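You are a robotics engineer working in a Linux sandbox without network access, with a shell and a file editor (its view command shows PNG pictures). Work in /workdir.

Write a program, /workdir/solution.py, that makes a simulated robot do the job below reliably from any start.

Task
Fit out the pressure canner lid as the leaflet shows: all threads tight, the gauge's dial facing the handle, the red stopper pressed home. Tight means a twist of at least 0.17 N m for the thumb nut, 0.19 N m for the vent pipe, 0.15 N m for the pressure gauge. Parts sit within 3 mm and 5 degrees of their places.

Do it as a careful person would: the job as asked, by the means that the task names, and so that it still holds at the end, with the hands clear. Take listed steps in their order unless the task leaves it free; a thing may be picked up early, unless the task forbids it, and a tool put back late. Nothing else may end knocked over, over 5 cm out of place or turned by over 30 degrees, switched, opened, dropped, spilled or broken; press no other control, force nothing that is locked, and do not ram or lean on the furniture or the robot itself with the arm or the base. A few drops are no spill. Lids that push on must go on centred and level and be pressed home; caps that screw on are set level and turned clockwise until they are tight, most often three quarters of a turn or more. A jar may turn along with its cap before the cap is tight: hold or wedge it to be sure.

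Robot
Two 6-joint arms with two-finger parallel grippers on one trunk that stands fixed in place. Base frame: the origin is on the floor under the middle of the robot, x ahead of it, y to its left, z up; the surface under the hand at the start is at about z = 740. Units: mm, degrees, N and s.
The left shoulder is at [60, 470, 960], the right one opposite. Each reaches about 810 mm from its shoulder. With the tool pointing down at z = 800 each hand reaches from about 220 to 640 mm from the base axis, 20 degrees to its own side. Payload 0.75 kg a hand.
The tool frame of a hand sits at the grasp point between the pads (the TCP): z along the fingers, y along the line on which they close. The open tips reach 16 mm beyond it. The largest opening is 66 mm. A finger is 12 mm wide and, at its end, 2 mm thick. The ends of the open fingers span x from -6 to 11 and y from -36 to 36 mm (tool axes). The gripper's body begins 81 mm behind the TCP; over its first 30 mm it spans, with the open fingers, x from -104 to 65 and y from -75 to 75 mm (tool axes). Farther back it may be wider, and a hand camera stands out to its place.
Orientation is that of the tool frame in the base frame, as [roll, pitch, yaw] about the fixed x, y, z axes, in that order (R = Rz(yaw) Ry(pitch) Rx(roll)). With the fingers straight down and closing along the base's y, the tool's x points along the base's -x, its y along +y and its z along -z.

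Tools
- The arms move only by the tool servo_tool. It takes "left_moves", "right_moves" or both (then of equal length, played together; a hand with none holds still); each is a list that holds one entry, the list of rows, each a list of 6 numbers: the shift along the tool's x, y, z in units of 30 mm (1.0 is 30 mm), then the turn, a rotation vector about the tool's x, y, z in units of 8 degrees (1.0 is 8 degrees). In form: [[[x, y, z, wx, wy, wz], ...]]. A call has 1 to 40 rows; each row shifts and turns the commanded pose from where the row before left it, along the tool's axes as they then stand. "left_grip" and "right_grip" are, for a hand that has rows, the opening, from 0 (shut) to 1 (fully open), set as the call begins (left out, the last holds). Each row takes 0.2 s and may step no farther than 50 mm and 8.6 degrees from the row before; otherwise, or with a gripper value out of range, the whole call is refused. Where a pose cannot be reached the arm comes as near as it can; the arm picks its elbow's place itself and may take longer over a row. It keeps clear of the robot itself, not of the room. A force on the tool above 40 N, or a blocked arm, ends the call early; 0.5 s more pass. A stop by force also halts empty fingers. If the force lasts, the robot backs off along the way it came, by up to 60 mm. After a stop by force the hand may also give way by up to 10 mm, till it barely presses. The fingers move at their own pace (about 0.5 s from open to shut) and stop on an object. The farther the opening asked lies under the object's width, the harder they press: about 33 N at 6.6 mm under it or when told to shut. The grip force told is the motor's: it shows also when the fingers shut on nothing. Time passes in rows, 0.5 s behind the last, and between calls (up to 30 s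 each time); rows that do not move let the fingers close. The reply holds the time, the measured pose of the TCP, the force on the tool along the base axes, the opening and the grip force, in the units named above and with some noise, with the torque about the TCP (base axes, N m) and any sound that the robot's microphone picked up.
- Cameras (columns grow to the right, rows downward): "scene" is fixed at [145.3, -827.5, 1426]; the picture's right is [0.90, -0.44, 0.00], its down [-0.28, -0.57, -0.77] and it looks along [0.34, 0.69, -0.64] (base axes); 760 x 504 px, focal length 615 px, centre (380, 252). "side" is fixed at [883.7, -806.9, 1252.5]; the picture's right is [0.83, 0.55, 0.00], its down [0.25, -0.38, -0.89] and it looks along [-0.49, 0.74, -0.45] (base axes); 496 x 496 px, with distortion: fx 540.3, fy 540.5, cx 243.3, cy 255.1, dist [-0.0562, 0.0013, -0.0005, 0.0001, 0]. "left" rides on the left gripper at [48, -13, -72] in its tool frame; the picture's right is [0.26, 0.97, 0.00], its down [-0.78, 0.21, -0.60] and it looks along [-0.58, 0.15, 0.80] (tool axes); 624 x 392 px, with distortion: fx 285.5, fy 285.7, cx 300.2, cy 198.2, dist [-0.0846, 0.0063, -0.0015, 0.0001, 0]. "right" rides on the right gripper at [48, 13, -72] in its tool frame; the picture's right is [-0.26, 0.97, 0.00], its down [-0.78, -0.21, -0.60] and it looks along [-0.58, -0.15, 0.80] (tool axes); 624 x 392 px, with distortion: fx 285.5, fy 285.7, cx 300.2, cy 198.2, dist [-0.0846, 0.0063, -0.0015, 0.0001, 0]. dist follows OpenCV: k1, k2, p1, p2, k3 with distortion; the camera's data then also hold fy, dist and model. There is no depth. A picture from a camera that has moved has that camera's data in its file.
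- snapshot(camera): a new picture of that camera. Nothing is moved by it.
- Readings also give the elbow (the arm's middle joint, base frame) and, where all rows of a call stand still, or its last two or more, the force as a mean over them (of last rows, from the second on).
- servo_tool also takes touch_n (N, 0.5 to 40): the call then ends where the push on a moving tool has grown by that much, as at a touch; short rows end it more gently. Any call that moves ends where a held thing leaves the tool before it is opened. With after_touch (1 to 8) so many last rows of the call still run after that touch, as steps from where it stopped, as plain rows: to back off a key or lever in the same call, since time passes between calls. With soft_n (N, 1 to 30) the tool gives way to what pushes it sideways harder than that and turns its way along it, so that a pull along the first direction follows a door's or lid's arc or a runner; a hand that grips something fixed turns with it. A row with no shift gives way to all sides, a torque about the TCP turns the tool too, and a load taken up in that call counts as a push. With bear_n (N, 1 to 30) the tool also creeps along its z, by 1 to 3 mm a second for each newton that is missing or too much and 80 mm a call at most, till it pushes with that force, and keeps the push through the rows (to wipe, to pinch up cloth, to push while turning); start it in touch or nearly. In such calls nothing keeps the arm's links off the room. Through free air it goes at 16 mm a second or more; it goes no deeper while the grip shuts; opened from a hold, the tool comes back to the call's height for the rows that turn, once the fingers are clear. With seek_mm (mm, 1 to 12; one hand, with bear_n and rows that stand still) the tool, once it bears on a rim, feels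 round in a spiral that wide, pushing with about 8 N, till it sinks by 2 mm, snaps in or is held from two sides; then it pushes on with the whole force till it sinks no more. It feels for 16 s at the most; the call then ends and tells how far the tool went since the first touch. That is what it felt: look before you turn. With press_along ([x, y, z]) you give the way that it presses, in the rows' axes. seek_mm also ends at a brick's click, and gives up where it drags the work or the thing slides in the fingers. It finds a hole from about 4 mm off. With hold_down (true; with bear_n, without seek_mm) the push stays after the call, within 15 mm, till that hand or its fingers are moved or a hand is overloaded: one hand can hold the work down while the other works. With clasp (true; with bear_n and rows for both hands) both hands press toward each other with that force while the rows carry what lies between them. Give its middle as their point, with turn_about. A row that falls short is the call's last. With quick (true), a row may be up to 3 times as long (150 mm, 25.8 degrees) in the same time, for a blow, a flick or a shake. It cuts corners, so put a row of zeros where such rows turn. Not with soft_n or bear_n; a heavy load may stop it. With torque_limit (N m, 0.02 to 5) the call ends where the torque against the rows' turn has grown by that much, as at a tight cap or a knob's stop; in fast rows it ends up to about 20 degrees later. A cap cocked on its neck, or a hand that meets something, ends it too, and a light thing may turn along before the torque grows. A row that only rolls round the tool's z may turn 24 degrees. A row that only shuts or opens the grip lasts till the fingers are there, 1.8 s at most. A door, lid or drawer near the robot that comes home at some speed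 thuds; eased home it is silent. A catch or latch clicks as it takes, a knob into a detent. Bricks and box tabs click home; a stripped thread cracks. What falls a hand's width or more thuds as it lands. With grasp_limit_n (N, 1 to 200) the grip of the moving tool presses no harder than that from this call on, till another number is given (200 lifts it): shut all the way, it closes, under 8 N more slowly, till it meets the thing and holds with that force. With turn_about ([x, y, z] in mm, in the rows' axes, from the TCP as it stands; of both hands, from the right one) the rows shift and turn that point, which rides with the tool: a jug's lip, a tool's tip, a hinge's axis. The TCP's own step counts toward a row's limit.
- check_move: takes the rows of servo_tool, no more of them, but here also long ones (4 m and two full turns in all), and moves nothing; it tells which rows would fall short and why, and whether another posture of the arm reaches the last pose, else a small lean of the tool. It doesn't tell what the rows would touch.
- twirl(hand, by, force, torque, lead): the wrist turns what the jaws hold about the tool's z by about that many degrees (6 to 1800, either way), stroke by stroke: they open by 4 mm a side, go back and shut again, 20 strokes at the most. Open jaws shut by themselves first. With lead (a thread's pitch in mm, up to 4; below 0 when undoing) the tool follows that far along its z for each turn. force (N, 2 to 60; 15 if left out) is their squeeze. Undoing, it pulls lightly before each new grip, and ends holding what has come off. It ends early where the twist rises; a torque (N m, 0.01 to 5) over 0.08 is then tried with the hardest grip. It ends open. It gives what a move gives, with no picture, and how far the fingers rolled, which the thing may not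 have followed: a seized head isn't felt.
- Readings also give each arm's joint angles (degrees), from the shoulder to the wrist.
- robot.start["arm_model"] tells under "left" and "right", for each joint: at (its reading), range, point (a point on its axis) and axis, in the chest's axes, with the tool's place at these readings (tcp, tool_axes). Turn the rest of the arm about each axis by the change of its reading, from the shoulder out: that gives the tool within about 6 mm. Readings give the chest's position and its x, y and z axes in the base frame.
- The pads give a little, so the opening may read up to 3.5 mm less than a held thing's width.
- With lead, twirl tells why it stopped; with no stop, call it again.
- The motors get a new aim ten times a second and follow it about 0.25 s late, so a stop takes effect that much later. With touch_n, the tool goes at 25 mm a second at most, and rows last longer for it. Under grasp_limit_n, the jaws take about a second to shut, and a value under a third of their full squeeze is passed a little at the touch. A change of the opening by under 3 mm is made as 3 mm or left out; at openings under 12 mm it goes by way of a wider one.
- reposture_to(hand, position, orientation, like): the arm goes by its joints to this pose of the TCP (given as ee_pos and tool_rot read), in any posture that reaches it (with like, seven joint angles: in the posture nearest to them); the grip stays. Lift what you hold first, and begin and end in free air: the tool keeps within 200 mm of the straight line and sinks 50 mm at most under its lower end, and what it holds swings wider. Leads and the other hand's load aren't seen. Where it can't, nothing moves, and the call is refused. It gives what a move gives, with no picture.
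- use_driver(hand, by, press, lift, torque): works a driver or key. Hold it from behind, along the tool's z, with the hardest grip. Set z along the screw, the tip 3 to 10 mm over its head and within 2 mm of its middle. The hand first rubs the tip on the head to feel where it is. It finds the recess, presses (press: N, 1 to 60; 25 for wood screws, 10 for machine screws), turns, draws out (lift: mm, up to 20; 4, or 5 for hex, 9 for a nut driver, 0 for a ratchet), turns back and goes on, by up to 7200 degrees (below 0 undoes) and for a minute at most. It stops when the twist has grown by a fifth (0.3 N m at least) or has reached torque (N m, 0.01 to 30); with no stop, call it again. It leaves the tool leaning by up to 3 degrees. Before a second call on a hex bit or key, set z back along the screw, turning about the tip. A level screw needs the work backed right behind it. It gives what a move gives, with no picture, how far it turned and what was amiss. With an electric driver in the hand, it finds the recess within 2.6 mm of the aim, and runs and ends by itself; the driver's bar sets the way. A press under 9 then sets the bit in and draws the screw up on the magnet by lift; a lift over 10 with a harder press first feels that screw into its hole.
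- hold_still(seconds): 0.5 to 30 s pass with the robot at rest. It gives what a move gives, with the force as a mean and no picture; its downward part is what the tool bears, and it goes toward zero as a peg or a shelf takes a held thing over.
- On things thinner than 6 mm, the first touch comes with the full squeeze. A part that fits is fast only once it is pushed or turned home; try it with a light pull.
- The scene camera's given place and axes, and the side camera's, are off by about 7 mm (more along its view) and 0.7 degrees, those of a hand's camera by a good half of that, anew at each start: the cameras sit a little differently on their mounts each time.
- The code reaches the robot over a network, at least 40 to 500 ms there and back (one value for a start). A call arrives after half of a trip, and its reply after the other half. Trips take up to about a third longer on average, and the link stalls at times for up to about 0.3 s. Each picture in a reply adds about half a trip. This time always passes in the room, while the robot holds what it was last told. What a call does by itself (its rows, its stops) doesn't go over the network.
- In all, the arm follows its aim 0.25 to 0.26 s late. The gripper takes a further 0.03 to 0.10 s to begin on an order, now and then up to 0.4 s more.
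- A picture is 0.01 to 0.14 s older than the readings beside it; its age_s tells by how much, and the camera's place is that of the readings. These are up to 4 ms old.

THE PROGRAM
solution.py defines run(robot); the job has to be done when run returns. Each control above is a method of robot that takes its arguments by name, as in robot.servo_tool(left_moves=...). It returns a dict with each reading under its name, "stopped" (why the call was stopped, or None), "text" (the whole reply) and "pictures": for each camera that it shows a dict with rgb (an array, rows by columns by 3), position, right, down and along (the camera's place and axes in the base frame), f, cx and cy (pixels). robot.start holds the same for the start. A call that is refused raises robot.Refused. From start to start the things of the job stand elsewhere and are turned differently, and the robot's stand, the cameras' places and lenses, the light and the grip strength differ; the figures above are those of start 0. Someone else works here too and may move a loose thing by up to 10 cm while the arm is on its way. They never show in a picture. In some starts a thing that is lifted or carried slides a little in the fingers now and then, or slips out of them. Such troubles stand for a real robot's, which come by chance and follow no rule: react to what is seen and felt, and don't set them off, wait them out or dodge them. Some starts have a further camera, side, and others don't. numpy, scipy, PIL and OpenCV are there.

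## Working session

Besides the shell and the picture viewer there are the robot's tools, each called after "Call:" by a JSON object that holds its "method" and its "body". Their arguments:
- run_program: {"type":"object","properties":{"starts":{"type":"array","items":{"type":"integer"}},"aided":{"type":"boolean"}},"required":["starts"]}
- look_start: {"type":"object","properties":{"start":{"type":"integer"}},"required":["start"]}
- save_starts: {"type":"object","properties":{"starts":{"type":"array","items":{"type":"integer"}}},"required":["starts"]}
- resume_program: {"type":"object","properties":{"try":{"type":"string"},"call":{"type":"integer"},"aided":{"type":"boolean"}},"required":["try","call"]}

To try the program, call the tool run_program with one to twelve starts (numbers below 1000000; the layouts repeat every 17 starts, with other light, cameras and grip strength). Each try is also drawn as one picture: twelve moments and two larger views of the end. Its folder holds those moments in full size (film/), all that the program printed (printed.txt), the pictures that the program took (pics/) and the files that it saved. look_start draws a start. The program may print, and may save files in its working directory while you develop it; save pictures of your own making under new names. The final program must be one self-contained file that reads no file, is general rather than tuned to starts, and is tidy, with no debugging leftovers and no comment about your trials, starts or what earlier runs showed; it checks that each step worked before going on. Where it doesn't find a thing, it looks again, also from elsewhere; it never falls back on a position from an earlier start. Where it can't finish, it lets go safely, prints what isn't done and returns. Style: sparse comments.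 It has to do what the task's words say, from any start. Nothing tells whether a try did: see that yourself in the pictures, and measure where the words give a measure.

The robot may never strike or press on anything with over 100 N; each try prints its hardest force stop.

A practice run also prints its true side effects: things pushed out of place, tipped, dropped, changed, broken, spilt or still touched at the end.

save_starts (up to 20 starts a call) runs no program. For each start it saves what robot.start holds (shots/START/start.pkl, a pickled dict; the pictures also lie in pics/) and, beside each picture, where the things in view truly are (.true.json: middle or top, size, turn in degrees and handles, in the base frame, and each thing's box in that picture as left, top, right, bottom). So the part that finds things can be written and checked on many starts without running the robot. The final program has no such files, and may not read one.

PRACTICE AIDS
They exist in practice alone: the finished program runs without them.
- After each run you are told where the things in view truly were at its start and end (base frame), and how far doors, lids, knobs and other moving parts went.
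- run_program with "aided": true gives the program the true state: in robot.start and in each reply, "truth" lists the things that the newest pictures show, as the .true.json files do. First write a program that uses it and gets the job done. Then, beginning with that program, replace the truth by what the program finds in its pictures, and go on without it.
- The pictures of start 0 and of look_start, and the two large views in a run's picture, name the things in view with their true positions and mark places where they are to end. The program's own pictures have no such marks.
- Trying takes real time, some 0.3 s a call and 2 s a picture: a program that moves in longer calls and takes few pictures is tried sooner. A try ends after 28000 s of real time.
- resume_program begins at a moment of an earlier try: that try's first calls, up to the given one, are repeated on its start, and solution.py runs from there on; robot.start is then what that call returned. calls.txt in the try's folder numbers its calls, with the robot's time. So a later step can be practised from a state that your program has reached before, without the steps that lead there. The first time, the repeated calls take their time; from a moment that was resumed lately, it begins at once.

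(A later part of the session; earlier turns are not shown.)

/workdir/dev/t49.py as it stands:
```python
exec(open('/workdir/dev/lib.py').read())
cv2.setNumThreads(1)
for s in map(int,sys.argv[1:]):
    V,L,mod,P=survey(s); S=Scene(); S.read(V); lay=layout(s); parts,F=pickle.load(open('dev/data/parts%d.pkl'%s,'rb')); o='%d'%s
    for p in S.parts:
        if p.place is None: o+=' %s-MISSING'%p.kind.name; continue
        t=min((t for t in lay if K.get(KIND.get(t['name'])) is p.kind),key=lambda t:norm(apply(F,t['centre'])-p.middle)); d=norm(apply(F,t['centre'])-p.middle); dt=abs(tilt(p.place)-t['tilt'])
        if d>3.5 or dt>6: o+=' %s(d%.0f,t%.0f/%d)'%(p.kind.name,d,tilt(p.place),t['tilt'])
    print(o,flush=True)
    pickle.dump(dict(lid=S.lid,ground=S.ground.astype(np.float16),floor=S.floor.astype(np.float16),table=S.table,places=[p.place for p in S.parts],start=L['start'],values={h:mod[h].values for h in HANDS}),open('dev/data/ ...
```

```bash
cd /workdir && cat src/i_bench.py src/g_scene.py
```

```text
# ---------------------------------------------------------------- getting about, and looking

PARK = (250, 450, 1030, 0, 0, 0)
# x, y, z, facing, lean and bank of the left hand; the right hand's are their mirror images.
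SURVEY = [(340, 420, 970, -30, -10, -25), (380, 410, 990, -90, -25, -5), (420, 460, 980, -90, -5, -5),
          (520, 280, 980, -60, -30, 25), (490, 230, 950, -80, -15, 15), (450, 10, 930, -80, 35, -10),
          (260, 0, 970, -100, -15, 0), (380, 0, 1010, 30, -30, -25), (450, 160, 990, 50, -30, -10),
          (430, 330, 1010, 50, -25, -25), (250, 100, 980, -20, -5, -5), (230, 80, 960, 20, 35, -25)]
SWINGS = (8, 16, 26, 37, 48, 59)


def mirrored(arm, x, y, z, facing, lean, bank):
    return pose([x, y * arm.side, z], rot(facing * arm.side * EZ) @ rot(bank * arm.side * EX) @ pointing_down(0, lean))


def back(distance):
    return pose(-distance * EZ)


def hide(view, shape, place):
    """Leaves out of a view what a shape covers."""
    view.clear, view.layers = view.clear & ~paint(view, shape, place, 4), None


class Bench:
    """Both arms in the scene."""

    def __init__(self, robot):
        self.arms, self.scene = [Arm(robot, hand) for hand in HANDS], Scene()
        self.last_looks, self.poor_views, self.lid_in_doubt = [], [], False

    def other(self, arm):
        return self.arms[arm is self.arms[0]]

    def held(self, arm):
        return next((part for part in self.scene.parts if part.arm is arm), None)

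    def free_arms(self):
        return [arm for arm in self.arms if not self.held(arm)]

    def relief(self, without=None):
        return Relief(self.scene.heights(without))

    def travel(self, arm, goal, opening=None, together=False):
        """Goes to a pose by the joints, as low as things and the other hand allow."""
        other, part, relief = self.other(arm), self.held(arm), self.relief()
        if not together:
            self.park(other)
        hand, end, ways = Hand(round(min(opening or arm.opening, 54))), arm.model.motor_angles(goal), []
        points = np.vstack([hand.points[::2]] + ([apply(part.in_hand, part.kind.points)] if part else []))
        for height in (0, 810, 840, 870, 900, 940, 990, 1060):
            corners = [arm.q, arm.lifted(arm.q, height), arm.lifted(end, height), end]
            legs = [(a, b) for a, b in zip(corners, corners[1:]) if np.any(a != b)]
            tools = np.array([arm.tool] + [arm.model.tool(q) for a, b in legs for q in arm.sweep(b, 15, a)])
            near, far = relief.room(tools, points), relief.room(tools, points, 'wide')
            gone, left = (np.linalg.norm(tools[:, :2, 3] - tools[k, :2, 3], axis=1) for k in (0, -1))
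            needed = np.minimum(np.where(gone < left, near[0], near[-1]) - 3, 10)
            room = np.where(np.minimum(gone, left) > 30, far - 14, near - needed)
            room = np.minimum(room, off_plank(tools) + 3 - min(*off_plank(tools[[0, -1]]), 0))
            if not other.parked:
                apart = Hand(round(min(other.opening, 54))).gap_to(hand, inverse(other.tool) @ tools)
                room = np.minimum(room, apart - min(apart[0], apart[-1], 40) + 5)
            ways.append((room.min() - len(ways) / 10, legs))
            if room.min() > 0:
                break
        room, legs = max(ways, key=lambda way: way[0])
        note('travel' if len(ways) < 8 else 'TIGHT WAY', arm.hand, int(np.argmax([w[0] for w in ways])), room, goal[:3, 3], end)
        arm.parked = False
        arm.follow([q for a, b in legs for q in arm.sweep(b, 35, a) + [b]], opening, anchor=True)

    def park(self, arm):
        if not arm.parked:
            self.travel(arm, mirrored(arm, *PARK), together=True)
            arm.parked = True

    def lift(self, arm):
        """Raises a hand with what it holds, straight up as far as a stud may reach."""
        up = list(arm.line(shifted(arm.tool, (55 if self.scene.over_lid(arm.tool) else 25) * EZ), 7))
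        top = arm.lifted(up[-1], arm.model.tool(up[-1])[2, 3] + 20)
        arm.follow(up + arm.sweep(top, 12, up[-1]), free=False, rest=1)

    def look(self, arm):
        view = arm.look()
        mask_fingers(view, 5)
        return view

    def look_round(self):
        """Views of the whole table from both hands."""
        views = []
        for arm in self.arms:
            for place in SURVEY:
                self.travel(arm, mirrored(arm, *place), None if self.held(arm) else FULL_OPENING)
                views.append(self.look(arm))
                views[-1].reading = np.array(arm.reply[arm.hand + '_ee_pos'])
                if self.held(arm):
                    hide(views[-1], self.held(arm).kind.shape, arm.tool @ self.held(arm).in_hand)
        self.park(self.arms[1])
        return views

    def calibrate(self, views):
        for arm in self.arms:
            own = [view for view in views if view.model is arm.model]
            arm.model.camera_offset = np.mean([view.given[:3, 3] - view.reading for view in own], 0)
        for view in views:
            view.update()
        points, seen = feature_tracks(views, [cv2.erode(view.clear, np.uint8(disc(7))) > 0 for view in views])
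        if len(points) < 60:
            raise Trouble('the cameras see too little to be calibrated')
        misses = adjust(views, points, seen)
        note('calibrated', len(points), np.median(misses), (misses < 1.2).mean())
        if np.median(misses) > 1:
            raise Trouble('the views do not agree')
        for arm in self.arms:
            arm.model.grey = middle_grey([view for view in views if view.model is arm.model])

    def close_looks(self, point, earlier=()):
        """Two more views of a point, from other sides than earlier ones and those that led to trouble."""
        views, relief = list(earlier), self.relief()
        for _ in range(2):
            arm, tool = viewpoint(self.free_arms(), point, relief, views + self.poor_views[-3:])
            self.travel(arm, tool, FULL_OPENING)
            views.append(self.look(arm))
        self.last_looks = views[-2:]
        return views

    def locate(self, part):
        """Sees closely how a loose part lies. Where it is not as last seen, looks around there, then everywhere."""
        scene, kind = self.scene, part.kind
        for attempt in range(5):
            if part.place is None:
                scene.read(self.look_round())
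                if part.place is None:
                    continue
            last, mark = part.middle, apply(part.place, kind.mark)
            views = self.close_looks(last)
            known = scene.judged(kind, *search(kind.shape, [part.place], views, 4, 3, 5))
            ground = min(look_up(scene.supports(), mark), mark[2])
            place, score = scene.judged(kind, *search_part(kind, mark[:2], ground, views, known[1] < kind.sure))
            note('locate', kind.name, known[1], score, apply(known[0] - part.place, kind.middle), tilt(part.place), tilt(known[0]), tilt(place))
            if known[1] > score - 0.03:
                place, score = right_way_round(kind, known[0], views), known[1]
            part.place = place if score > 0.85 * kind.sure else None
            if part.place is not None:
                return
            if attempt < 3:
                self.look_near(part, last, views)
        raise Trouble('the %s is not to be found' % kind.name)

    def look_near(self, part, point, views=()):
        """Looks for a lost part around a point."""
        views, relief = list(views), self.relief()
        for turn in (0, 90, 180, 270):
            spot = np.r_[point[:2], BOARD_Z] + 45 * bearing(turn)
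            arm, tool = viewpoint(self.free_arms(), spot, relief, views[-1:], far=True)
            self.travel(arm, tool, FULL_OPENING)
            views.append(self.look(arm))
        self.scene.find(part.kind, views, point)

    def sight_lid(self, views, point, without=None):
        """Tells whether the lid is found in views, near where it was."""
        scene, shape = self.scene, self.scene.lid_shape(without)
        place, share = fit_lid(shape, scene.lid, views, point, 7, 5)
        if share < 0.58:
            wide = fit_lid(shape, scene.lid, views, point, 28, 30)[0]
            place, share = max((place, share), fit_lid(shape, wide, views, point, 4, 5), key=lambda f: f[1])
        note('lid', share, apply(place - scene.lid, point), turn_between(place, scene.lid))
        if share > 0.45:
            scene.place_lid(place)
        return share > 0.45

    def confirm_lid(self, views, point, doubtful=None):
        """The lid must be seen in views, with or else without a doubtful part on it."""
        if not (self.sight_lid(views, point) or doubtful and self.sight_lid(views, point, doubtful)):
            self.lid_in_doubt = True
            raise Trouble('the lid is not seen where it was')

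    def find_lid(self):
        views = []
        for _ in range(2):
            views = self.close_looks(apply(self.scene.lid, LID_TOP * EZ), views)
            if self.sight_lid(views, LID_TOP * EZ):
                break
        else:
            self.scene.read(self.look_round())
        self.lid_in_doubt = False

    def check_hold(self, part, fresh=False):
        """Sees how a part sits in the fingers: just taken it may lie a little aside, later it may have slid or swung.
        Returns the view, with the part left out."""
        arm, kind = part.arm, part.kind
        if abs(arm.opening - part.hand.width) > 6:
            raise Trouble('the %s has slipped out' % kind.name)
        view = self.look(arm)
        pad, down = view.tool @ pose([PAD, 0, 11]), -view.tool[2, :3]
        way = cross(EY, apply(inverse(pad), view.eye)) if fresh else down + part.down
        axes = pad[:3, :3] @ rot(heading(way[::-2]) * EY)
        on_pad, slides = inverse(pad) @ view.tool @ part.in_hand, steps(3 if fresh else 9, 1)
        turns = [(0.03, [bank, 0, 0], 0) for bank in ((0, -6, 6, -12, 12, -17, 17) if kind is HANDLE else (0,))]
        swings = () if kind is STOPPER else SWINGS[:3 if fresh else None]  # a stopper's outline does not tell a swing
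        turns += [(0.12 + swing / 600, [0, side * swing, 0], swing // 12) for swing in swings for side in (-1, 1)]
        shape, starts, found = moved(kind.shape, on_pad), [(0.0, pad)], []
        for margin, turn, aside in turns:
            start, shifts = pad @ pose(rotation=rot(turn)), lattice(steps(aside, 1), [0], slides) @ axes.T
            starts.append((margin, shifted(start, shifts[match(shape, start, view, shifts).argmax()])))
        spread = (0.15, 0.6, 2, 1.5, 2 if fresh else 0.7, 1.5)
        for margin, start in starts:
            place, share, _ = fit(shape, start, [view], spread, REACHES[2:], axes)
            found.append((share / 2 + match(shape, place, view)[0] - margin, place))
        score, place = max(found, key=lambda f: f[0])
        note('hold', kind.name, 'fresh' * fresh, score, apply(inverse(view.tool) @ place @ on_pad, kind.middle), (inverse(pad) @ place)[:3, 3], rotvec((inverse(pad) @ place)[:3, :3]), arm.opening)
        if score > 0.4:
            part.in_hand = inverse(view.tool) @ place @ on_pad
        part.place, part.down = view.tool @ part.in_hand, down
        keep(view, kind.shape, part.place)
        hide(view, kind.shape, part.place)
        return view


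# ---------------------------------------------------------------- what lies where

class Part:
    """One part: where it is, the arm that holds it, and its pose in that hand or on the lid."""

    def __init__(self, kind):
        self.kind, self.place, self.on_lid = kind, None, None
        self.arm = self.in_hand = self.hand = self.down = None
        self.tries, self.to_go = 0, 0.0  # tries at putting it on; degrees until its thread should be tight

    @property
    def middle(self):
        return apply(self.place, self.kind.middle)


def raised(heights, shape):
    """A height map of 1 mm cells with these solids on it."""
    heights = heights.copy()
    for solid in shape:
        low, high = (np.clip(c - CORNER, 0, EXTENT).astype(int)
                     for c in (solid.corners[:, :2].min(0), solid.corners[:, :2].max(0) + 2))
        window = np.s_[low[0]:high[0], low[1]:high[1]]
        heights[window] = np.maximum(heights[window], solid.top(*(np.mgrid[window] + CORNER[:, None, None])))
    return heights


def beyond(cells):
    """These cells of the grid, and all that lie behind one of them."""
    return np.maximum.accumulate(cells, 0)


def look_up(image, points):
    cells = np.rint(points[..., :2] - CORNER).astype(int).clip(0, np.array(EXTENT) - 1)
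    return image[cells[..., 0], cells[..., 1]]


class Scene:
    """The table, the boards, the lid and the parts."""

    def __init__(self):
        self.parts = [Part(kind) for kind in KINDS for _ in range(kind.count)]
        self.lid = self.table = self.floor = None
        self.ground = np.full(EXTENT, TABLE_Z + 120, np.float32)

    def place_lid(self, place):
        self.lid = place
        for part in self.parts:
            if part.on_lid is not None:
                part.place = place @ part.on_lid

    def over_lid(self, place):
        return self.lid is not None and place is not None and norm((place - self.lid)[:2, 3]) < LID_RADIUS

    def lid_shape(self, without=None):
        """The lid with what is on it, in its own frame."""
        return LID + [solid for part in self.parts if part.on_lid is not None and part is not without
                      for solid in moved(part.kind.shape, part.on_lid)]

    def loose_shape(self, without=None):
        return [solid for part in self.parts if part.place is not None and part.on_lid is None and not part.arm
                and part is not without for solid in moved(part.kind.shape, part.place)]

    def heights(self, without=None):
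        if self.lid is None:
            return self.ground
        return raised(self.ground, moved(self.lid_shape(without), self.lid) + self.loose_shape(without))

    def read(self, views):
        """Finds everything that is neither held nor fitted in a set of views."""
        tones = votes(views, BOARD_Z - 2)
        self.place_lid(find_lid(views, tones, self.lid_shape()))
        boards = find_boards(views, tones) if self.table is None else []
        if self.table is None:
            self.map_ground(tones, boards)
        for part in self.parts:
            if part.on_lid is None and not part.arm:
                part.place = None
        for kind in KINDS:
            self.find(kind, views)
        for board in boards:
            self.add_fixtures(board, tones)

    def bare(self):
        """The heights of what a part may lie on."""
        return raised(self.floor, moved(LID_BODY, self.lid))

    def supports(self):
        """The same with the bar of the fitted handle."""
        bars = [p.kind.shape[0].moved(p.place) for p in self.parts if p.kind is HANDLE and p.on_lid is not None]
        return raised(self.bare(), bars)

    def judged(self, kind, place, score):
        """A find and its score; what would be sunk into the ground is something else."""
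        points, ground = apply(place, kind.points), cv2.erode(self.bare(), np.uint8(disc(6)))
        return place, score * ((look_up(ground, points) - points[:, 2]).max() < 6)

    def map_ground(self, tones, boards):
        """The bare table, pale where it glares, and the heights of what stands on it; the leaflet counts as a ramp."""
        level_z = np.mean([self.lid[2, 3]] + [board[2, 3] + TABLE_Z - BOARD_Z for board in boards])
        self.floor = raised(np.full(EXTENT, level_z, np.float32), [s for board in boards for s in moved(BOARD, board)])
        covered = self.bare()[::CELL, ::CELL] > level_z + 1
        table, pale, busy = tones[TONE['table']], tones[TONE['steel']], ndimage.uniform_filter(tones[-1], 11)
        glare = pale * (busy < 0.2) * (ndimage.median_filter(table, 7) > 0.08)
        known = (table + glare > 0.45) | ndimage.binary_dilation(covered, iterations=3)
        known = ndimage.binary_propagation(covered, mask=ndimage.binary_opening(known, disc(3)))
        corners = cv2.convexHull(np.argwhere(known)[:, ::-1].astype(np.int32))
        hull = cv2.fillConvexPoly(np.zeros(known.shape, np.uint8), corners, 1)
        strange = ndimage.binary_opening(~known & beyond(known), disc(12))
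        white = ndimage.label(ndimage.binary_opening(strange & (ndimage.uniform_filter(pale, 9) > 0.4), disc(12)))[0]
        leaflet = (white > 0) & (white == np.bincount(white.ravel(), (busy * (white > 0)).ravel()).argmax())
        run = np.cumsum(strange & beyond(leaflet), 0) * CELL
        extra = np.maximum(1.45 * run + 15 * (run > 0), 65 * (strange & (pale * (busy < 0.2) < 0.6)))
        self.ground = self.floor + np.kron(extra, np.ones((CELL, CELL))).astype(np.float32)
        self.table = (hull > 0) & ~strange

    def add_fixtures(self, board, tones):
        washers = np.array([p.place[:3, 3] for p in self.parts if p.kind is WASHER and p.place is not None] + [0 * EZ])
        ways = [board, board @ spun(180.0)]
        racks = [way for way in ways if np.linalg.norm(apply(way, WASHER_STANDS)[:, None] - washers, axis=2).min() < 6]
        plain = np.kron(tones[TONE['board']], np.ones((CELL, CELL)))
        pegs = min((moved(PEG, way) for way in ways), key=lambda peg: look_up(plain, edge_points(peg)).mean())
        self.ground = raised(self.ground, moved(WASHER_RACK, racks[0]) if racks else pegs)

    def find(self, kind, views, near=None):
        """Looks for the missing parts of a kind, anywhere or only near a point."""
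        missing = [part for part in self.parts if part.kind is kind and part.place is None]
        if not missing:
            return
        ground = self.supports()[::CELL, ::CELL]
        others = moved(self.lid_shape()[len(LID_BODY):], self.lid) + self.loose_shape()
        free = ndimage.binary_dilation(self.table, iterations=12)
        free &= raised(0 * self.ground, others)[::CELL, ::CELL] < ground + 1
        cells = [c for c in patches(kind, ground, views, free) if near is None or norm(GRID[c] - near[:2]) < 150]
        finds = []
        for rank, cell in enumerate(cells[:24 if near is None else 10]):
            anyhow = near is not None and rank < 2
            place, score = self.judged(kind, *search_part(kind, GRID[cell], ground[cell], views, anyhow))
            if score > 0.85 * kind.sure and gap(others, apply(place, [kind.middle, kind.mark])) > 0:
                finds.append((score, place))
            finds = [f for f in finds
                     if not any(g[0] > f[0] and norm(apply(f[1] - g[1], kind.middle)) < 16 for g in finds)]
            if sum(score > kind.sure for score, _ in finds) >= len(missing):
                break
        for part, (score, place) in zip(missing, sorted(finds, key=lambda f: -f[0])):
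            part.place = place
            note('found', kind.name, score, part.middle, tilt(place))
```

```bash
cd /workdir && cat src/k_fitting.py src/m_job.py
```

```text
# ---------------------------------------------------------------- fitting parts to the lid

class Site:
    """Where a part goes. The heights are those of its foot: as it meets the lid, as far as it slides, and at home.
    A thread has the twist that it needs, and the turns that it takes from where the part is set on."""

    def __init__(self, name, kind, at, entry, slid, home, twist=0.0, turns=0):
        self.name, self.kind, self.twist, self.length = name, kind, twist, 360.0 * turns
        self.entry, self.slid, self.home = entry, slid, home
        self.spot = np.array([at[0], at[1], 0.0])

    def at(self, height, angle=0.0):
        return pose(self.spot + height * EZ) @ spun(angle)


SITES = [Site('handle', HANDLE, (0, 0), STUDS[0][2], LID_TOP, LID_TOP),
         Site('first thumb nut', NUT, STUDS[0], STUDS[0][2], 75.5, 69.5, 0.17, 6),
         Site('second thumb nut', NUT, STUDS[1], STUDS[1][2], 75.5, 69.5, 0.17, 6),
         Site('washer of the vent', WASHER, VENT_PORT, VENT_PORT[2], 45.0, 42.6),
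         Site('washer of the gauge', WASHER, GAUGE_PORT, GAUGE_PORT[2], 45.0, 42.6),
         Site('vent pipe', PIPE, VENT_PORT, VENT_PORT[2], 52.4, 46.4, 0.19, 4),
         Site('gauge', GAUGE, GAUGE_PORT, GAUGE_PORT[2], 52.4, 46.4, 0.15, 4),
         Site('stopper', STOPPER, SAFETY_PORT, SAFETY_PORT[2], 42.3, 38.3),
         Site('regulator', REGULATOR, VENT_PORT, 90.0, 65.0, 64.5),
         Site('first weight ring', RING, VENT_PORT, 110.5, 71.0, 69.4),
         Site('second weight ring', RING, VENT_PORT, 110.5, 81.0, 79.4)]
STROKE = 150.0
WRIST_FRICTION, TWIST_DOUBT, HARDEST_TWIST = 0.06, 0.11, 0.45  # N m, as the readings have them
GAUGE_LEAD = -1.0


def sure_twist(readings):
    """The twist that has been reached beyond doubt, from the means of the latest readings."""
    counts = np.arange(1, len(readings) + 1)
    return (np.cumsum(readings[::-1]) / counts - TWIST_DOUBT / np.sqrt(counts)).max() - WRIST_FRICTION


def screwing_grasp(kind):
    """A nut is taken high up, clear of the post under it."""
    return max((g for g in grasps(kind) if g.screws), key=lambda g: g.cost if kind is NUT else -g.cost)


class Fitting(Handling):
    """Puts a held part on its site."""

    def __init__(self, robot):
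        super().__init__(robot)
        self.lead = GAUGE_LEAD  # the angle at which the gauge is set on, so that it comes tight facing the handle
        self.pressed = []

    def goals(self, site):
        return self.scene.lid @ site.at(site.slid, self.lead * (site.kind is GAUGE)) @ site.kind.spins

    def foot(self, part):
        """The pose of a held part on the lid."""
        return inverse(self.scene.lid) @ part.arm.tool @ part.in_hand

    def insert(self, part, site):
        """Slides a part on as far as it goes by itself."""
        arm, scene, goals = part.arm, self.scene, self.goals(site)
        above = shifted(goals, (site.entry - site.slid + 25) * EZ) @ inverse(part.in_hand)
        cost = pose_costs(arm, goals @ inverse(part.in_hand), part.hand, self.relief())
        cost += arm.model.strain(above).clip(max=20)
        if site.twist:
            cost += np.abs(arm.chain.solve(above)[:, 5] - 0.75 * STROKE * arm.side) / 100
        goal, inside = inverse(scene.lid) @ goals[cost.argmin()], max(site.slid, site.entry - 7)

        def tool(height, aside=0 * EZ):
            return shifted(scene.lid @ goal @ inverse(part.in_hand), aside + (height - site.slid) * EZ)

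        arm.snaps = self.other(arm).snaps = 0
        self.travel(arm, tool(site.entry + 28))
        for attempt in range(7):
            if attempt % 3 == 0:
                arm.move(tool(site.entry + 22), 8, rest=1)
                view = self.check_hold(part)
                self.confirm_lid([view], site.spot + site.entry * EZ)
                keep(view, scene.lid_shape(), scene.lid)
            aside = 0.9 * np.sqrt(part.tries % 7) * bearing(heading(arm.tool[:3, 0]) + 137.5 * (part.tries - 1))
            part.tries += 1
            arm.move(tool(site.entry + 5, aside), 5)
            arm.settle(tool(site.entry + 3.5, aside), part.in_hand[:3, 3], 0.6, 2.0)
            trace = [self.foot(part)[:3, 3] - site.at(site.entry)[:3, 3]]
            for height in np.linspace(site.entry + 1, inside - 3, 4):
                arm.move(tool(height, aside), 2, free=False)
                trace.append(self.foot(part)[:3, 3] - site.at(site.entry)[:3, 3])
            note('insert', site.name, attempt, *trace, arm.force)
            # Where every try ends at the same height, that height is more likely misjudged.
            if self.foot(part)[2, 3] < (site.entry + inside) / 2 + 0.3 * attempt:
                break
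            arm.move(shifted(arm.tool, 7 * EZ), 3, free=False)
        else:
            raise Trouble('the %s does not go on' % site.name)
        for height in np.arange(site.slid - 2.5, inside - 4, 8)[::-1]:
            arm.move(tool(height), 3, free=False)
            note('  down', height, self.foot(part)[:3, 3] - site.spot, arm.force)
            if self.foot(part)[2, 3] > height + 8:
                break
        for _ in range(2 * bool(site.twist)):
            arm.push(tool(site.slid), 4)
            note('  push', self.foot(part)[:3, 3] - site.at(site.slid)[:3, 3], arm.force)
        self.confirm_lid([self.check_hold(part)], site.spot + site.slid * EZ)
        note('  on', self.foot(part)[:3, 3] - site.at(site.slid)[:3, 3], tilt(self.foot(part)), heading(self.foot(part)[:3, 0]))
        if norm(self.foot(part)[:2, 3] - site.spot[:2]) > 5 or tilt(self.foot(part)) > (12 if site.twist else 30):
            raise Trouble('the %s is askew or beside its place' % site.name)
        part.on_lid, part.to_go = site.at(site.slid, heading(self.foot(part)[:3, 0])), site.length
        part.arm, part.place = None, scene.lid @ part.on_lid
        return arm

    def sight_part(self, part, site, views):
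        """The pose of a part that has been put on the lid, seen together with the lid; None where it does not show."""
        scene, kind, point = self.scene, part.kind, apply(part.on_lid, part.kind.middle)
        if kind is GAUGE:
            place, score = search(kind.shape, part.place @ spun(np.arange(-90.0, 90, 10)), views, 6, 6, 3)
            if score > 0.6 * kind.sure:
                self.wind(part, site, right_way_round(kind, place, views, 0.3))
        self.confirm_lid(views, point, part)
        place, score = search(kind.shape, [part.place], views, 2, 6, 3)
        keep(views, kind.shape, place)
        seen = inverse(scene.lid) @ place
        note('EXAMINE', site.name, score, seen[:3, 3] - site.at(site.home)[:3, 3], tilt(seen), heading(seen[:3, 0]))
        return seen if score > 0.6 * kind.sure and seen[2, 3] > site.home - 3 else None

    def examine(self, part, site):
        """Looks how a part sits on its site, and returns its pose there. One that is amiss counts as loose again."""
        scene, views = self.scene, []
        highest = site.slid if site.twist or part.kind is STOPPER else site.home
        for _ in range(3):
            views = self.close_looks(part.middle, views[-2:])
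            seen = self.sight_part(part, site, views)
            centred = seen is not None and norm(seen[:2, 3] - site.spot[:2]) < 2.5
            if centred and seen[2, 3] < highest + 2.2 and tilt(seen) < 4.5:
                if part.kind is GAUGE:
                    self.wind(part, site, scene.lid @ seen)
                part.on_lid = site.at(seen[2, 3], heading(seen[:3, 0]))
                scene.place_lid(scene.lid)
                return part.on_lid
        point, part.on_lid, part.place = part.middle, None, None if seen is None else scene.lid @ seen
        if seen is None:
            self.look_near(part, point, views)
        raise Trouble('the %s is not in its place' % site.name)

    def wind(self, part, site, place):
        """Notes that a part on its thread has turned to a new pose."""
        angle = heading((inverse(self.scene.lid) @ place)[:3, 0])
        part.to_go += wrap(angle - heading(part.on_lid[:3, 0]))
        part.on_lid = site.at(site.home + np.clip(part.to_go / site.length, 0, 1) * (site.slid - site.home), angle)
        part.place = self.scene.lid @ part.on_lid

    def turn(self, arm, part, site, angle, rest=0):
        arm.circle(angle, (arm.tool @ part.in_hand)[:3, 3], rest)
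        self.wind(part, site, arm.tool @ part.in_hand)

    def stroke(self, arm, part, site):
        """Turns clockwise as far as the wrist goes, gently near the end. Tells whether the thread came tight.
        A gauge that is tight just short of facing the handle is turned a little harder."""
        twists, tight = [0.0], False
        trace = []
        while not tight and STROKE + arm.side * arm.aim[5] > 1:
            firm = max(twists[-2:]) > 0.15
            step = 2 if firm or abs(part.to_go) < 6 else np.clip(max(part.to_go - 15, -part.to_go / 4), 6, 45)
            self.turn(arm, part, site, min(step, STROKE + arm.side * arm.aim[5]), rest=6 if firm else 3 * (step < 10))
            twists.append(arm.torque[2])
            short = part.kind is GAUGE and 1.5 < heading(part.on_lid[:3, 0]) < 30
            tight = step < 10 and (twists[-1] > HARDEST_TWIST or not short and sure_twist(twists) > site.twist)
            trace.append('%.0f:%.2f' % (part.to_go, twists[-1]) + sounds(arm.reply))
        note('stroke', (arm.tool @ part.in_hand)[2, 3] - part.place[2, 3], arm.opening, *trace)
        return tight

    def turner(self, site):
        tools = self.scene.lid @ site.at(site.slid, np.arange(0.0, 360, 30)) @ screwing_grasp(site.kind).tool
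        return min(self.arms, key=lambda arm: reach_costs(arm, tools).min())

    def regrip(self, arm, part, site, way):
        """Takes a part that is on its thread from straight above, with the wrist wound back for a stroke that way."""
        kind, grasp = part.kind, screwing_grasp(part.kind)
        grips = spun(np.arange(0.0, 360, 5 if kind.round else 180)) @ grasp.tool @ pose((PAD - 0.5) * EX)
        rolls = way * arm.side * arm.chain.solve(part.place @ grips)[:, 5]
        grip = grips[np.where(rolls < STROKE + 5, rolls, -999).argmax()]
        above = part.place @ grip @ back(12 if kind.round else 48)
        if norm((arm.tool - above)[:3, 3]) < 20 and angle_between(arm.tool[:3, 2], -EZ) < 14:
            above = arm.model.motor_angles(above)
            arm.follow([np.r_[above[:5], arm.q[5]]], grasp.hand.opening + 6, free=False)
            arm.roll(arm.side * (arm.aim[5] - above[5]))
            arm.anchor()
        else:
            self.travel(arm, above @ back(20), grasp.hand.opening + 6)
        view = self.look(arm)
        self.confirm_lid([view], part.on_lid[:3, 3])
        place, share, _ = fit(kind.shape, part.place, [view], (0.3, 0.3, 2, 0.3, 0.3, 0.01 if kind.round else 8))
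        note('regrip', share, (inverse(part.place) @ place)[:3, 3], heading((inverse(part.place) @ place)[:3, 0]))
        keep(view, kind.shape, place)
        if share < 0.3:
            raise Trouble('the %s is not seen on its thread' % site.name)
        self.wind(part, site, place)
        tool = self.close_on(arm, grasp.hand, part.place @ grip, site.name)
        part.hand, part.in_hand = grasp.hand, pinched(kind, inverse(tool) @ part.place, grasp)

    def screw(self, arm, part, site):
        """Turns a part until it is tight. The arm is the one that has just set it on, if any."""
        holding, arm = bool(arm), arm or self.turner(site)
        while part.to_go > -900:
            if not holding:
                self.regrip(arm, part, site, 1)
            tight, holding = self.stroke(arm, part, site), False
            self.let_go(arm, part.hand, 45 * (tight or not part.kind.round))
            if tight:
                return
        self.unscrew(part, site)
        raise Trouble('the %s does not come tight' % site.name)

    def unscrew(self, part, site):
        """Takes a part off its thread and keeps hold of it. It is never let go near the thread's end."""
        arm, part.to_go = self.turner(site), max(part.to_go, 5.0)
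        while not part.arm:
            self.regrip(arm, part, site, -1)
            room, left = STROKE - arm.side * arm.aim[5], site.length - part.to_go
            last = room > left + 45 or left < 60
            for _ in range(6):
                self.turn(arm, part, site, -min(room, left + 90 if last else left - 45) / 6)
                if arm.torque[2] < -2 * HARDEST_TWIST:
                    raise Trouble('the %s does not turn back' % site.name)
            if last:
                part.arm, part.on_lid = arm, None
            else:
                self.let_go(arm, part.hand, 45 * (not part.kind.round))

    def press(self, part, site):
        """Pushes a part down with the lowest edge of the shut fingertips, until it snaps in."""
        scene, relief = self.scene, self.relief(part)
        top, hand = site.spot + (part.on_lid[2, 3] + part.kind.height) * EZ, Hand(0)
        ways = list(itertools.product(range(0, 360, 15), (0, -12, 12, -24, 24)))
        tips = np.array([pose(top, pointing_down(facing, lean)) @ pose([-2.3 - 4.5 * np.sign(lean), 0, -15.7])
                         for facing, lean in ways])
        costs = np.array([pose_costs(arm, scene.lid @ tips, hand, relief) for arm in self.arms])
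        if not np.isfinite(costs.min()):
            raise Trouble('no hand can press the %s' % site.name)
        for tip in self.pressed:
            costs += 3 * (tips[:, :3, 0] @ tip[:3, 0]).clip(0)
        which, k = np.unravel_index(costs.argmin(), costs.shape)
        arm, tip = self.arms[which], tips[k]
        self.pressed.append(tip)
        note('press way', arm.hand, ways[k])
        self.travel(arm, shifted(scene.lid @ tip, 30 * EZ), 0.0)
        self.confirm_lid([self.look(arm)], top)
        tool = scene.lid @ tip
        arm.move(shifted(tool, 5 * EZ), 6)
        arm.settle(shifted(tool, 4 * EZ), 15 * EZ, 0.7, 2)
        arm.move(shifted(tool, -1 * EZ), 2, free=False)
        for force in (5, 10, 15, 19, 22, 25, 28, 30, 32, 34)[:3 + 2 * len(self.pressed)]:
            arm.push(tool, force)
            note('press', force, apply(arm.tool - tool, 15.7 * EZ), arm.force)
            if arm.snaps or norm(arm.force) > 36:
                break
        arm.send([arm.aim + share * (arm.resting() - arm.aim) for share in (0.3, 0.6, 1)])
        arm.move(shifted(arm.tool, 40 * EZ), 8, free=False)


# ---------------------------------------------------------------- the job

class Job(Staging):
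    """Works through the leaflet's steps."""

    def __init__(self, robot):
        super().__init__(robot)
        self.begun, self.done = None, []
        self.upset, self.redone, self.misses, self.faults = False, 0, [], []

    def work(self):
        going = self.persist(self.survey, 4)
        while going and len(self.done) < len(SITES):
            going = self.persist(self.step, 10)
        for action in (self.empty_hands, self.return_lid, self.park_both):
            self.persist(action, 3)
        for fault in self.faults + ['the %s is not fitted' % site.name for site in SITES if site not in self.done]:
            print('Not done:', fault)

    def persist(self, action, times):
        """Tries something again after trouble. Tells whether it got done."""
        for _ in range(times):
            try:
                if self.upset:
                    self.recover()
                action()
                return True
            except Exception as trouble:
                note('TROUBLE', trouble if isinstance(trouble, Trouble) else traceback.format_exc())
                print('Setback:', trouble)
                self.upset, self.poor_views = True, self.poor_views + self.last_looks
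        return False

    def survey(self):
        for arm in self.arms:
            arm.anchor()
        views = self.look_round()
        self.calibrate(views)
        self.scene.read(views)
        self.home = self.scene.lid
        stash(self, 'read')

    def work_left(self):
        """The open sites in their order, each with a part. Of two like steps, the easier comes first."""
        sites = [site for site in SITES if site not in self.done]
        parts = [part for part in self.scene.parts if part.on_lid is None]
        pairs = [(site, part) for site in sites[:1 + (sites[0].kind in (NUT, WASHER))] for part in parts
                 if part.kind is site.kind is sites[0].kind]
        if self.begun and (self.begun[1].arm or self.scene.over_lid(self.begun[1].place)):
            pairs = [self.begun]

        def cost(pair):
            return np.inf if pair[1].place is None else self.site_costs(*pair, self.scene.lid[None])[0]

        work = [min(pairs, key=cost) if len(pairs) > 1 else pairs[0]]
        for site in sites:
            if site is not work[0][0]:
                work.append((site, next(p for p in parts if p.kind is site.kind and p not in dict(work).values())))
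        return work

    def step(self):
        """Does the next step, or what is left of it."""
        work, arm, again = self.work_left(), None, bool(self.begun)
        site, part = self.begun = work[0]
        note('STEP', site.name)
        if part.on_lid is None:
            if part.place is None:
                self.locate(part)
            if self.done and not part.arm and not (again and self.scene.over_lid(part.place)):
                self.stage(work)
            self.fetch(part, self.goals(site), site.twist > 0)
            stash(self, 'held ' + site.name)
            arm = self.insert(part, site)
        if arm and not site.twist:
            self.let_go(arm, part.hand)
        if not (arm and site.twist):
            self.examine(part, site)
        if site.twist:
            self.screw(arm, part, site)
            self.check_thread(part, site)
        if site.kind is STOPPER:
            self.seat(part, site)
        self.done.append(site)
        self.begun, self.poor_views = None, []
        stash(self, 'done ' + site.name)

    def seat(self, part, site):
        """Presses the stopper, from other sides if need be, until it is heard to snap in."""
        while not any(arm.snaps for arm in self.arms):
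            if len(self.pressed) > 4:
                self.faults.append('the stopper was not heard to snap home')
                return
            self.press(part, site)
            self.examine(part, site)

    def check_thread(self, part, site):
        """A thread that came tight after its full count is home. Others get a look, as does the gauge's dial."""
        if part.kind is not GAUGE and abs(part.to_go) < 40:
            return
        seen = self.examine(part, site)
        high, askew = seen[2, 3] > site.home + 2.4, part.kind is GAUGE and abs(heading(seen[:3, 0])) > 4
        note('thread', part.to_go, high, askew)
        fault = 'the %s %s' % (site.name, 'is tight before it is home' if high else 'does not face the handle')
        if (high or askew) and self.redone < 4:
            self.redone += 1
            if not high:
                self.adapt_lead(heading(seen[:3, 0]))
            self.unscrew(part, site)
            raise Trouble(fault)
        self.faults += [fault] * bool(high or askew)

    def adapt_lead(self, miss):
        """A thread that catches late turns too far by chance. Any other miss is allowed for at the next try."""
        if 0 < miss < 15 or any(abs(wrap(miss - earlier)) < 5 for earlier in self.misses):
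            self.lead = wrap(self.lead - miss + GAUGE_LEAD)
        self.misses.append(miss)

    def recover(self):
        """Frees both hands after trouble, keeps hold of a loose part, and looks for one that has slipped out."""
        lost = []
        for arm in sorted(self.arms, key=lambda a: bool(self.held(a))):
            part = self.held(arm)
            arm.send([arm.aim])
            if part and abs(arm.opening - part.hand.width) > 6:
                lost.append((part, arm.tool[:3, 3]))
                part.arm = part.place = part = None
            if not arm.parked:
                alone = self.other(arm).parked
                arm.relax()
                with contextlib.suppress(Trouble):
                    if not part:
                        arm.grip(arm.opening + 16)
                        arm.move(arm.tool @ back(30 if alone else 60), 8, free=False)
                    if alone:
                        self.lift(arm)
            if not arm.aim_known:
                arm.anchor()
        self.upset = False
        if self.lid_in_doubt:
            self.find_lid()
        for part, point in lost:
            self.look_near(part, point)

    def empty_hands(self):
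        for part in self.scene.parts:
            if part.arm:
                self.put_down(part, part.arm)

    def return_lid(self):
        if self.done and move_costs(self.scene.lid, self.home, 42, 22):
            self.stage([])

    def park_both(self):
        for arm in sorted(self.arms, key=lambda a: -a.tool[2, 3]):
            self.park(arm)
```

```bash
cd /workdir && (timeout 560 python3 dev/t49.py 0 1 2 3 4 5 6 7 8 > /tmp/t49a.txt 2>&1 & timeout 560 python3 dev/t49.py 9 10 11 12 13 14 15 16 > /tmp/t49b.txt 2>&1 ; wait); cat /tmp/t49a.txt /tmp/t49b.txt
```

```text
0
1 thumb nut(d4,t0/0)
2
3
4 vent pipe(d4,t105/105)
5
6 thumb nut(d2,t21/28)
7
8
9
10
11
12
13
14
15 stopper(d4,t33/90)
16
```

```bash
cd /workdir && cat dev/lib.py | head -80; cat dev/t51.py; cat dev/t63.py; cat src/f_finder.py | sed -n 150,271p
```

```text
import glob,sys,pickle,time,os
sys.path.insert(0,'/workdir/dev')
from mont import mont
exec(compile(''.join(open(f).read() for f in sorted(glob.glob('/workdir/src/*.py'))),'/tmp/all.py','exec'))
open('/tmp/all.py','w').write(''.join(open(f).read() for f in sorted(glob.glob('/workdir/src/*.py'))))
def note(*a): pass
def keep(*a): pass
np.set_printoptions(precision=2,suppress=True,linewidth=220)
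def rpy(a): return Rotation.from_euler('xyz',a,degrees=True).as_matrix()
def load(run,models=None,only=None):
    """views (in order) and the log"""
    if not run.startswith('runs/'): run=sorted(glob.glob('/workdir/runs/%s*'%run))[0]
    L=pickle.load(open(run+'/log.pkl','rb'))
    pngs=[f for f in sorted(glob.glob(run+'/pics/*.png'),key=lambda f:int(os.path.basename(f).split('_')[0])) if not os.path.basename(f).startswith('000')]
    models=models or {h:ArmModel(h) for h in HANDS}
    V=[];last=L['start'];k=0
    for n,(name,kw,d) in enumerate(L['log']):
        if 'left_ee_pos' in d: last=d
        for c,p in d['pictures'].items():
            f=pngs[k];k+=1; assert c in f
            if c in HANDS and (only is None or only(n+1)):
                p=dict(p,rgb=cv2.imread(f)[...,::-1].copy()); v=View(p,models[c],last[c+'_grip_width']); v.call=n+1; v.file=f; v.truth=d.get('truth'); V.append(v)
    return V,L,models
def load5():
    V,L,mod=load('005'); c=pickle.load(open('/workdir/dev/cal_7.pkl','rb'))
    for h in HANDS: mod[h].values=c[h].copy()
    for v in V: v.update()
    return V,L,mod
def tri(obs):
    rays=np.array([v.rays([p])[0] for v,p in obs]);eyes=np.array([v.eye for v,p in obs])
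    A=np.eye(3)-rays[:,:,None]*rays[:,None]; x=np.linalg.solve(A.sum(0),np.einsum('nij,nj->i',A,eyes))
    return x,np.array([norm(v.project(x)-p) for v,p in obs])
def crop(v,p,half,size=300,lines=(),up=True):
    """magnified crop about the 3D point p, half = half width in mm"""
    c=v.project(p); d=(np.asarray(p)-v.eye)@v.camera[:3,2]; h=half*285/max(d,1); s=size/(2*h)
    M=np.array([[s,0,size/2-s*c[0]],[0,s,size/2-s*c[1]]])
    if up: M=np.array([[-1,0,size-1],[0,-1,size-1]])@np.vstack([M,[0,0,1]])
    im=cv2.warpAffine(v.rgb[...,::-1],M,(size,size),flags=cv2.INTER_CUBIC)
    for pts,col in lines:
        if len(pts)==0: continue
        u=(v.project(pts) if np.shape(pts)[-1]==3 else np.asarray(pts))@M[:,:2].T+M[:,2]
        for x in u.reshape(-1,2):
            if np.abs(x).max()<5000: cv2.circle(im,tuple(np.round(x*8).astype(int).tolist()),6,col,-1,cv2.LINE_AA,3)
    return im
def label(im,t): cv2.putText(im,str(t),(3,14),0,0.5,(0,0,255),1,cv2.LINE_AA); return im
def measure(build,p,T,views,reaches=(5,4,3,2,2,1.5,1.5),spread=(5,5,5,5,5,.01),out=None,half=30,centre=(0,0,0),pw=0.3,size=300):
    from scipy.spatial import cKDTree
    p=np.array(p,float); T0=T.copy()
    def edges(p,T):
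        sh=build(p)
        for v in views:
            P,t,o,own=outline(sh,apply(inverse(T),v.eye)); P=apply(T,P); u=v.project(P)
            yield v,u,unit((v.project(P+0.1*t@T[:3,:3].T)-u)[:,::-1]*[1,-1])
    mv=lambda T,x: pose(T[:3,3]+x[:3],rot(x[3:6])@T[:3,:3])
    for reach in reaches:
        obs=[];idx=[]
        for v,u,n in edges(p,T):
            ok=v.shows(u); u=u[ok];n=n[ok]
            if len(u)<3: obs.append(np.zeros((0,2))); continue
            st=np.arange(-reach,reach+.01,0.1); S=edge_strength(v,u,n,st); b=(S*np.exp(-(st/reach/2)**2)).argmax(1); g=(S.max(1)>5)&(b>0)&(b<len(st)-1)
            obs.append((u+st[b][:,None]*n)[g])
        def res(x):
            o=[]
            for (v,u,n),ob in zip(edges(p+x[6:],mv(T,x)),obs):
                j=cKDTree(u).query(ob)[1]; o.append(((ob-u[j])*n[j]).sum(1))
            return np.concatenate(o)
        x=np.zeros(6+len(p)); r=res(x); J=np.array([(res(x+0.02*e)-r)/0.02 for e in np.eye(len(x))]).T
        w=1/(1+(r/(reach/2))**2)**2*(np.abs(J).max(1)<8)
        Pr=np.diag(np.r_[1/np.square(spread),np.full(len(p),pw)])
        dr=np.r_[T[:3,3]-T0[:3,3],rotvec(T[:3,:3]@T0[:3,:3].T),np.zeros(len(p))]
        x=-np.linalg.solve(J.T@(w[:,None]*J)+Pr,J.T@(w*r)+Pr@dr); p=p+x[6:]; T=mv(T,x)
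    print('med %.2f'%np.median(np.abs(r)),'p',p,'at',T[:3,3],'z',T[:3,2],'x',T[:3,0])
    return p,T,[crop(v,apply(T,centre),half,size,[(u,(255,0,255))]) for v,u,n in edges(p,T)]
import json
def layout(s):
    T={}
    for f in glob.glob(f'/workdir/shots/{s}/pics/*.true.json'):
        for t in json.load(open(f))['things']: T[(t['name'],tuple(t['centre']))]=t
    return [T[k] for k in sorted(T)]
def plot(series,w=900,h=240,title='',dots=True):
exec(open('/workdir/dev/lib.py').read())
import re
def note(*a): pass
class Fake:
    def __init__(s,start): s.start=start
def job(s):
    D=pickle.load(open('dev/data/scene%d.pkl'%s,'rb')); b=Job(Fake(D['start'])); sc=b.scene
    sc.lid,sc.ground,sc.floor,sc.table=D['lid'],D['ground'].astype(np.float32),D['floor'].astype(np.float32),D['table']
    for p,pl in zip(sc.parts,D['places']): p.place=pl
    for a in b.arms: a.model.values=D['values'][a.hand]
    b.home=sc.lid
    return b
def fit_(b,site,part):
    part.on_lid=site.at(site.home); b.scene.place_lid(b.scene.lid); b.done.append(site)
if __name__=='__main__':
  for s in map(int,sys.argv[1:]):
    for spin in (1,):
        b=job(s); o='%2d lid %4.0f %4.0f %4.0f '%(s,*b.home[:2,3],heading(b.home[:3,0])) if spin else ' '*21; tot=0
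        if not spin: b.turning_costs=lambda lids: np.full(len(lids),9.)
        def mv(goal,*a):
            global o; sh,tu=lid_move(b.home,goal); o+=' <%.0f,%.0f,%.0f>'%(*sh[:2],tu); b.scene.place_lid(goal)
        b.move_lid=mv
        while len(b.done)<len(SITES):
            w=b.work_left(); site,part=w[0]
            if b.done: b.stage(w)
            c=b.site_costs(site,part,b.scene.lid[None])[0]; tot+=c; o+=' %s%.0f'%(site.kind.name.split()[-1][0],c)
            fit_(b,site,part)
        b.return_lid(); print(o,'= %.0f'%tot,flush=True)
        if not re.search(r',-?[1-9]\d+>',o): break
exec(open('/workdir/dev/raw.py').read())
import re
cv2.setNumThreads(1)
class A: pass
def hold(view,kind,in_hand,down=None):
    b=Bench.__new__(Bench); b.look=lambda arm:view; p=Part(kind); p.arm=A(); p.hand=A(); p.arm.opening=p.hand.width=view.opening; p.in_hand=in_hand; p.down=-view.tool[2,:3]
    clear=view.clear.copy(); b.check_hold(p); view.clear,view.layers=clear,None; return p.in_hand
last=[]
def note(*a): last[:]=a
if sys.argv[1]=='raw':
    V,sc,st,mod=raw('035_1700'); ih=inverse(screwing_grasp(NUT).tool)
    for n in (460,467,479,487,500):
        v=V[n]; v.opening=23.5; mask_fingers(v,5); v.layers=None
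        if n==460: p,s=search(NUT.shape,[v.tool@ih],[v],2,2,2); p=along_sight(p,v,NUT.middle,apply(v.tool@ih,NUT.middle)[2]); ih=inverse(v.tool)@p
        t=time.time(); hold(v,NUT,ih); print(n,*last[3:],'%.1fs'%(time.time()-t))
else:
    c=0
    for run in sys.argv[1:]:
        H=[(int(m[1]),m[2]) for m in re.finditer(r'#(\d+) \d+s hold (.*?)  [-0-9].* ([0-9.]+)\n',open('runs/%s/notes.txt'%run.replace('_','_start')).read())]
        calls={h[0] for h in H}; V,L,mod,_=restore(run,lambda n:n in calls); V={v.call:v for v in V}
        for n,name in H:
            kind=[k for k in KINDS if k.name==name][0]; v=V[n]; k=[x for x in L['kept'] if x[0]==n][0]
            hold(v,kind,inverse(v.tool)@k[2]); c+=1
            if abs(last[6][1])>4: print(run,n,*last[1:])
    print(c,'holds')


def lightness(view, place, points):
    return log_colour(sample(view.rgb, view.project(apply(place, points))))[:, 2]


def faces(view, place, point, normal):
    """How squarely a view sees a face."""
    point = apply(place, point)
    return max(0.0, unit(view.eye - point) @ place[:3, :3] @ normal - 0.3) * view.shows(view.project(point))


def printed(view, place, side):
    """From -1 to 1: whether a view shows fine dark print on a flat side of the gauge."""
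    points = lattice([11.3 * side], steps(16, 1), steps(16, 1)) + DIAL
    shade = lightness(view, place, points).reshape(33, 33)
    seen = view.shows(view.project(apply(place, points)))
    ink = (ndimage.median_filter(shade, 7) - shade).ravel()
    return np.clip(ink[seen].mean() / 0.012 - 1, -1, 1) if seen.mean() > 0.5 else 0.0


def solidity(view, place):
    """Whether a view shows the foot of a nut without a hole (above 0) or with one (below 0)."""
    ring = np.array([bearing(angle) for angle in range(0, 360, 20)])
    contrast = lightness(view, place, 1.8 * ring).mean() - np.median(lightness(view, place, 7 * ring))
    return faces(view, place, 0 * EZ, -EZ) * (contrast + 0.35)


def right_way_round(kind, place, views, margin=0.0):
    """Settles what the outline leaves open: a nut's end that has the hole, a gauge's side that has the dial."""
    if kind is NUT:
        return min(place, place @ kind.flip, key=lambda p: sum(solidity(view, p) for view in views))
    if kind is GAUGE:
        doubt = sum(side * faces(view, place, DIAL, side * EX) * printed(view, place, side)
                    for view in views for side in (1, -1))
        return place @ spun(180.0 * (doubt > margin))
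    if kind in (WASHER, RING) and tilt(place) > 90:
        return place @ kind.flip
    return place


def search_part(kind, point, ground, views, anyhow=False):
    """Tries a part in its attitudes on the ground, with its mark near a point. Leaning has to fit clearly better."""
    def places(attitudes):
        return [pose(np.r_[point - (r @ kind.mark)[:2], ground - (kind.points @ r[2]).min()], r) for r in attitudes]

    views, reach = best_views(views, np.r_[point, ground + 12]), 8 if kind.patch > 7 else 6
    found = [search(kind.shape, places(kind.attitudes([rest])), views, reach, 9, 0.1) for rest in kind.rests]
    place, score = max(found, key=lambda f: f[1])
    if kind is HANDLE:
        place, score = search(kind.shape, [place @ pose(y * EY) for y in steps(42, 14)], views, reach, 3, 0.1)
    other, rival = search(kind.shape, [place] + places(kind.attitudes(kind.leans)), views, reach, 9, 10, 4)
    if anyhow and max(score, rival) < kind.sure:
        attitudes = kind.attitudes(range(18, 180, 18), (0,) if kind.round else range(0, 180, 20), 2.5)
        starts = [other] + [shifted(p, 6 * EZ) for p in places(attitudes)]
        other, rival = search(kind.shape, starts, views[:3], reach, 12, 10, 12)
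    if rival > score + 0.04:
        place, score = other, rival
    return right_way_round(kind, place, views), score


def fit_lid(shape, place, views, point, reach, turn):
    """The lid's pose near an earlier one, most exact at one of its points, and the share of its edges found."""
    fittings, point, step = shape[len(LID_BODY):], apply(place, point), grain(views, apply(place, point))
    shifts = lattice(steps(reach, step), steps(reach, step), [0])
    places = np.array([turned(place, angle * EZ, point) for angle in steps(turn, 1.5 * step)])
    scores = np.array([sum(2 * match(fittings, p, view, shifts) + match(LID_BODY, p, view, shifts) for view in views)
                       for p in places])
    found = []
    for start in [place] + [shifted(places[k], shifts[scores[k].argmax()]) for k in np.argsort(-scores.max(1))[:3]]:
        seen, share, _ = fit(shape, start, views, (4, 4, 1.5, 0.3, 0.3, 2.5), (4, 3, 2, 2, 1.5))
        found.append((seen, (share + fit(fittings, seen, views, np.full(6, 0.01), (1.5,))[1]) / 2))
    seen, share = max(found, key=lambda f: f[1])
    return shifted(upright(seen), apply(seen - upright(seen), apply(inverse(place), point))), share


def find_lid(views, ground, shape):
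    steel, table = ground[TONE['steel']], ground[TONE['table']] + ground[TONE['board']]
    score = stand_out(steel, disc(125 / CELL), disc(160 / CELL), table)
    centre = np.r_[GRID[np.unravel_index(score.argmax(), score.shape)], TABLE_Z]
    views = best_views(views, centre + LID_TOP * EZ, 8)
    if not views:
        raise Trouble('the lid is not in view')
    centre = fit(LID_BODY, pose(centre), views, (15, 15, 3, 0.3, 0.3, 0.01), (16, 12, 8, 6, 4, 3, 2))[0][:3, 3]
    place, share = fit_lid(shape, pose(centre), views, LID_TOP * EZ, 2, 180)
    note('find lid', share)
    if share < 0.4:
        raise Trouble('the lid is not recognised')
    return fit(shape, place, views, (3, 3, 3, 0.05, 0.05, 2), (3, 2, 2, 1.5))[0]


def find_boards(views, ground):
    headings, boards = np.arange(-90, 90, 3.0), []
    wood, around = ground[TONE['board']], ground[TONE['table']] + ground[TONE['steel']]
    scores = np.zeros((len(headings), *GRID.shape[:2]), np.float32)
    for score, turn in zip(scores, headings):
        score[:] = stand_out(wood, oblong(300, 220, turn, 216), oblong(340, 260, turn, 216), around)
    while scores.max() > 1.2:
        note('board', scores.max())
        turn, *cell = np.unravel_index(scores.argmax(), scores.shape)
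        centre = np.r_[GRID[tuple(cell)], BOARD_Z]
        scores[:, np.linalg.norm(GRID - centre[:2], axis=2) < 200] = 0
        rough = pose(centre) @ spun(headings[turn])
        boards.append(fit(BOARD, rough, best_views(views, centre, 8), (6, 6, 3, 0.4, 0.4, 3))[0])
    return boards


def patches(kind, ground, views, free):
    """Places, the likeliest first, where the views agree on a patch of the kind's tone."""
    scores = []
    for rise in {round((r @ kind.mark)[2] - (kind.points @ r[2]).min(), -1) for r in kind.attitudes(kind.rests)}:
        tones = votes(views, ground + rise + 2)
        image = (tones[TONE[kind.tone]] + 0.5 * tones[-1] * (kind is PIPE)) * free
        if kind is HANDLE:
            scores += [stand_out(image, oblong(138, 20, turn, 99), oblong(170, 50, turn, 99), -image)
                       for turn in range(0, 180, 6)]
        else:
            size = kind.patch / CELL
            scores.append(ndimage.gaussian_filter(image, size) - ndimage.gaussian_filter(image, 2 * size))
    best = np.max(scores, 0) * free
    peaks = np.argwhere((best == ndimage.maximum_filter(best, 7)) & (best > 0.015))
    return sorted(map(tuple, peaks), key=lambda cell: -best[cell])
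```

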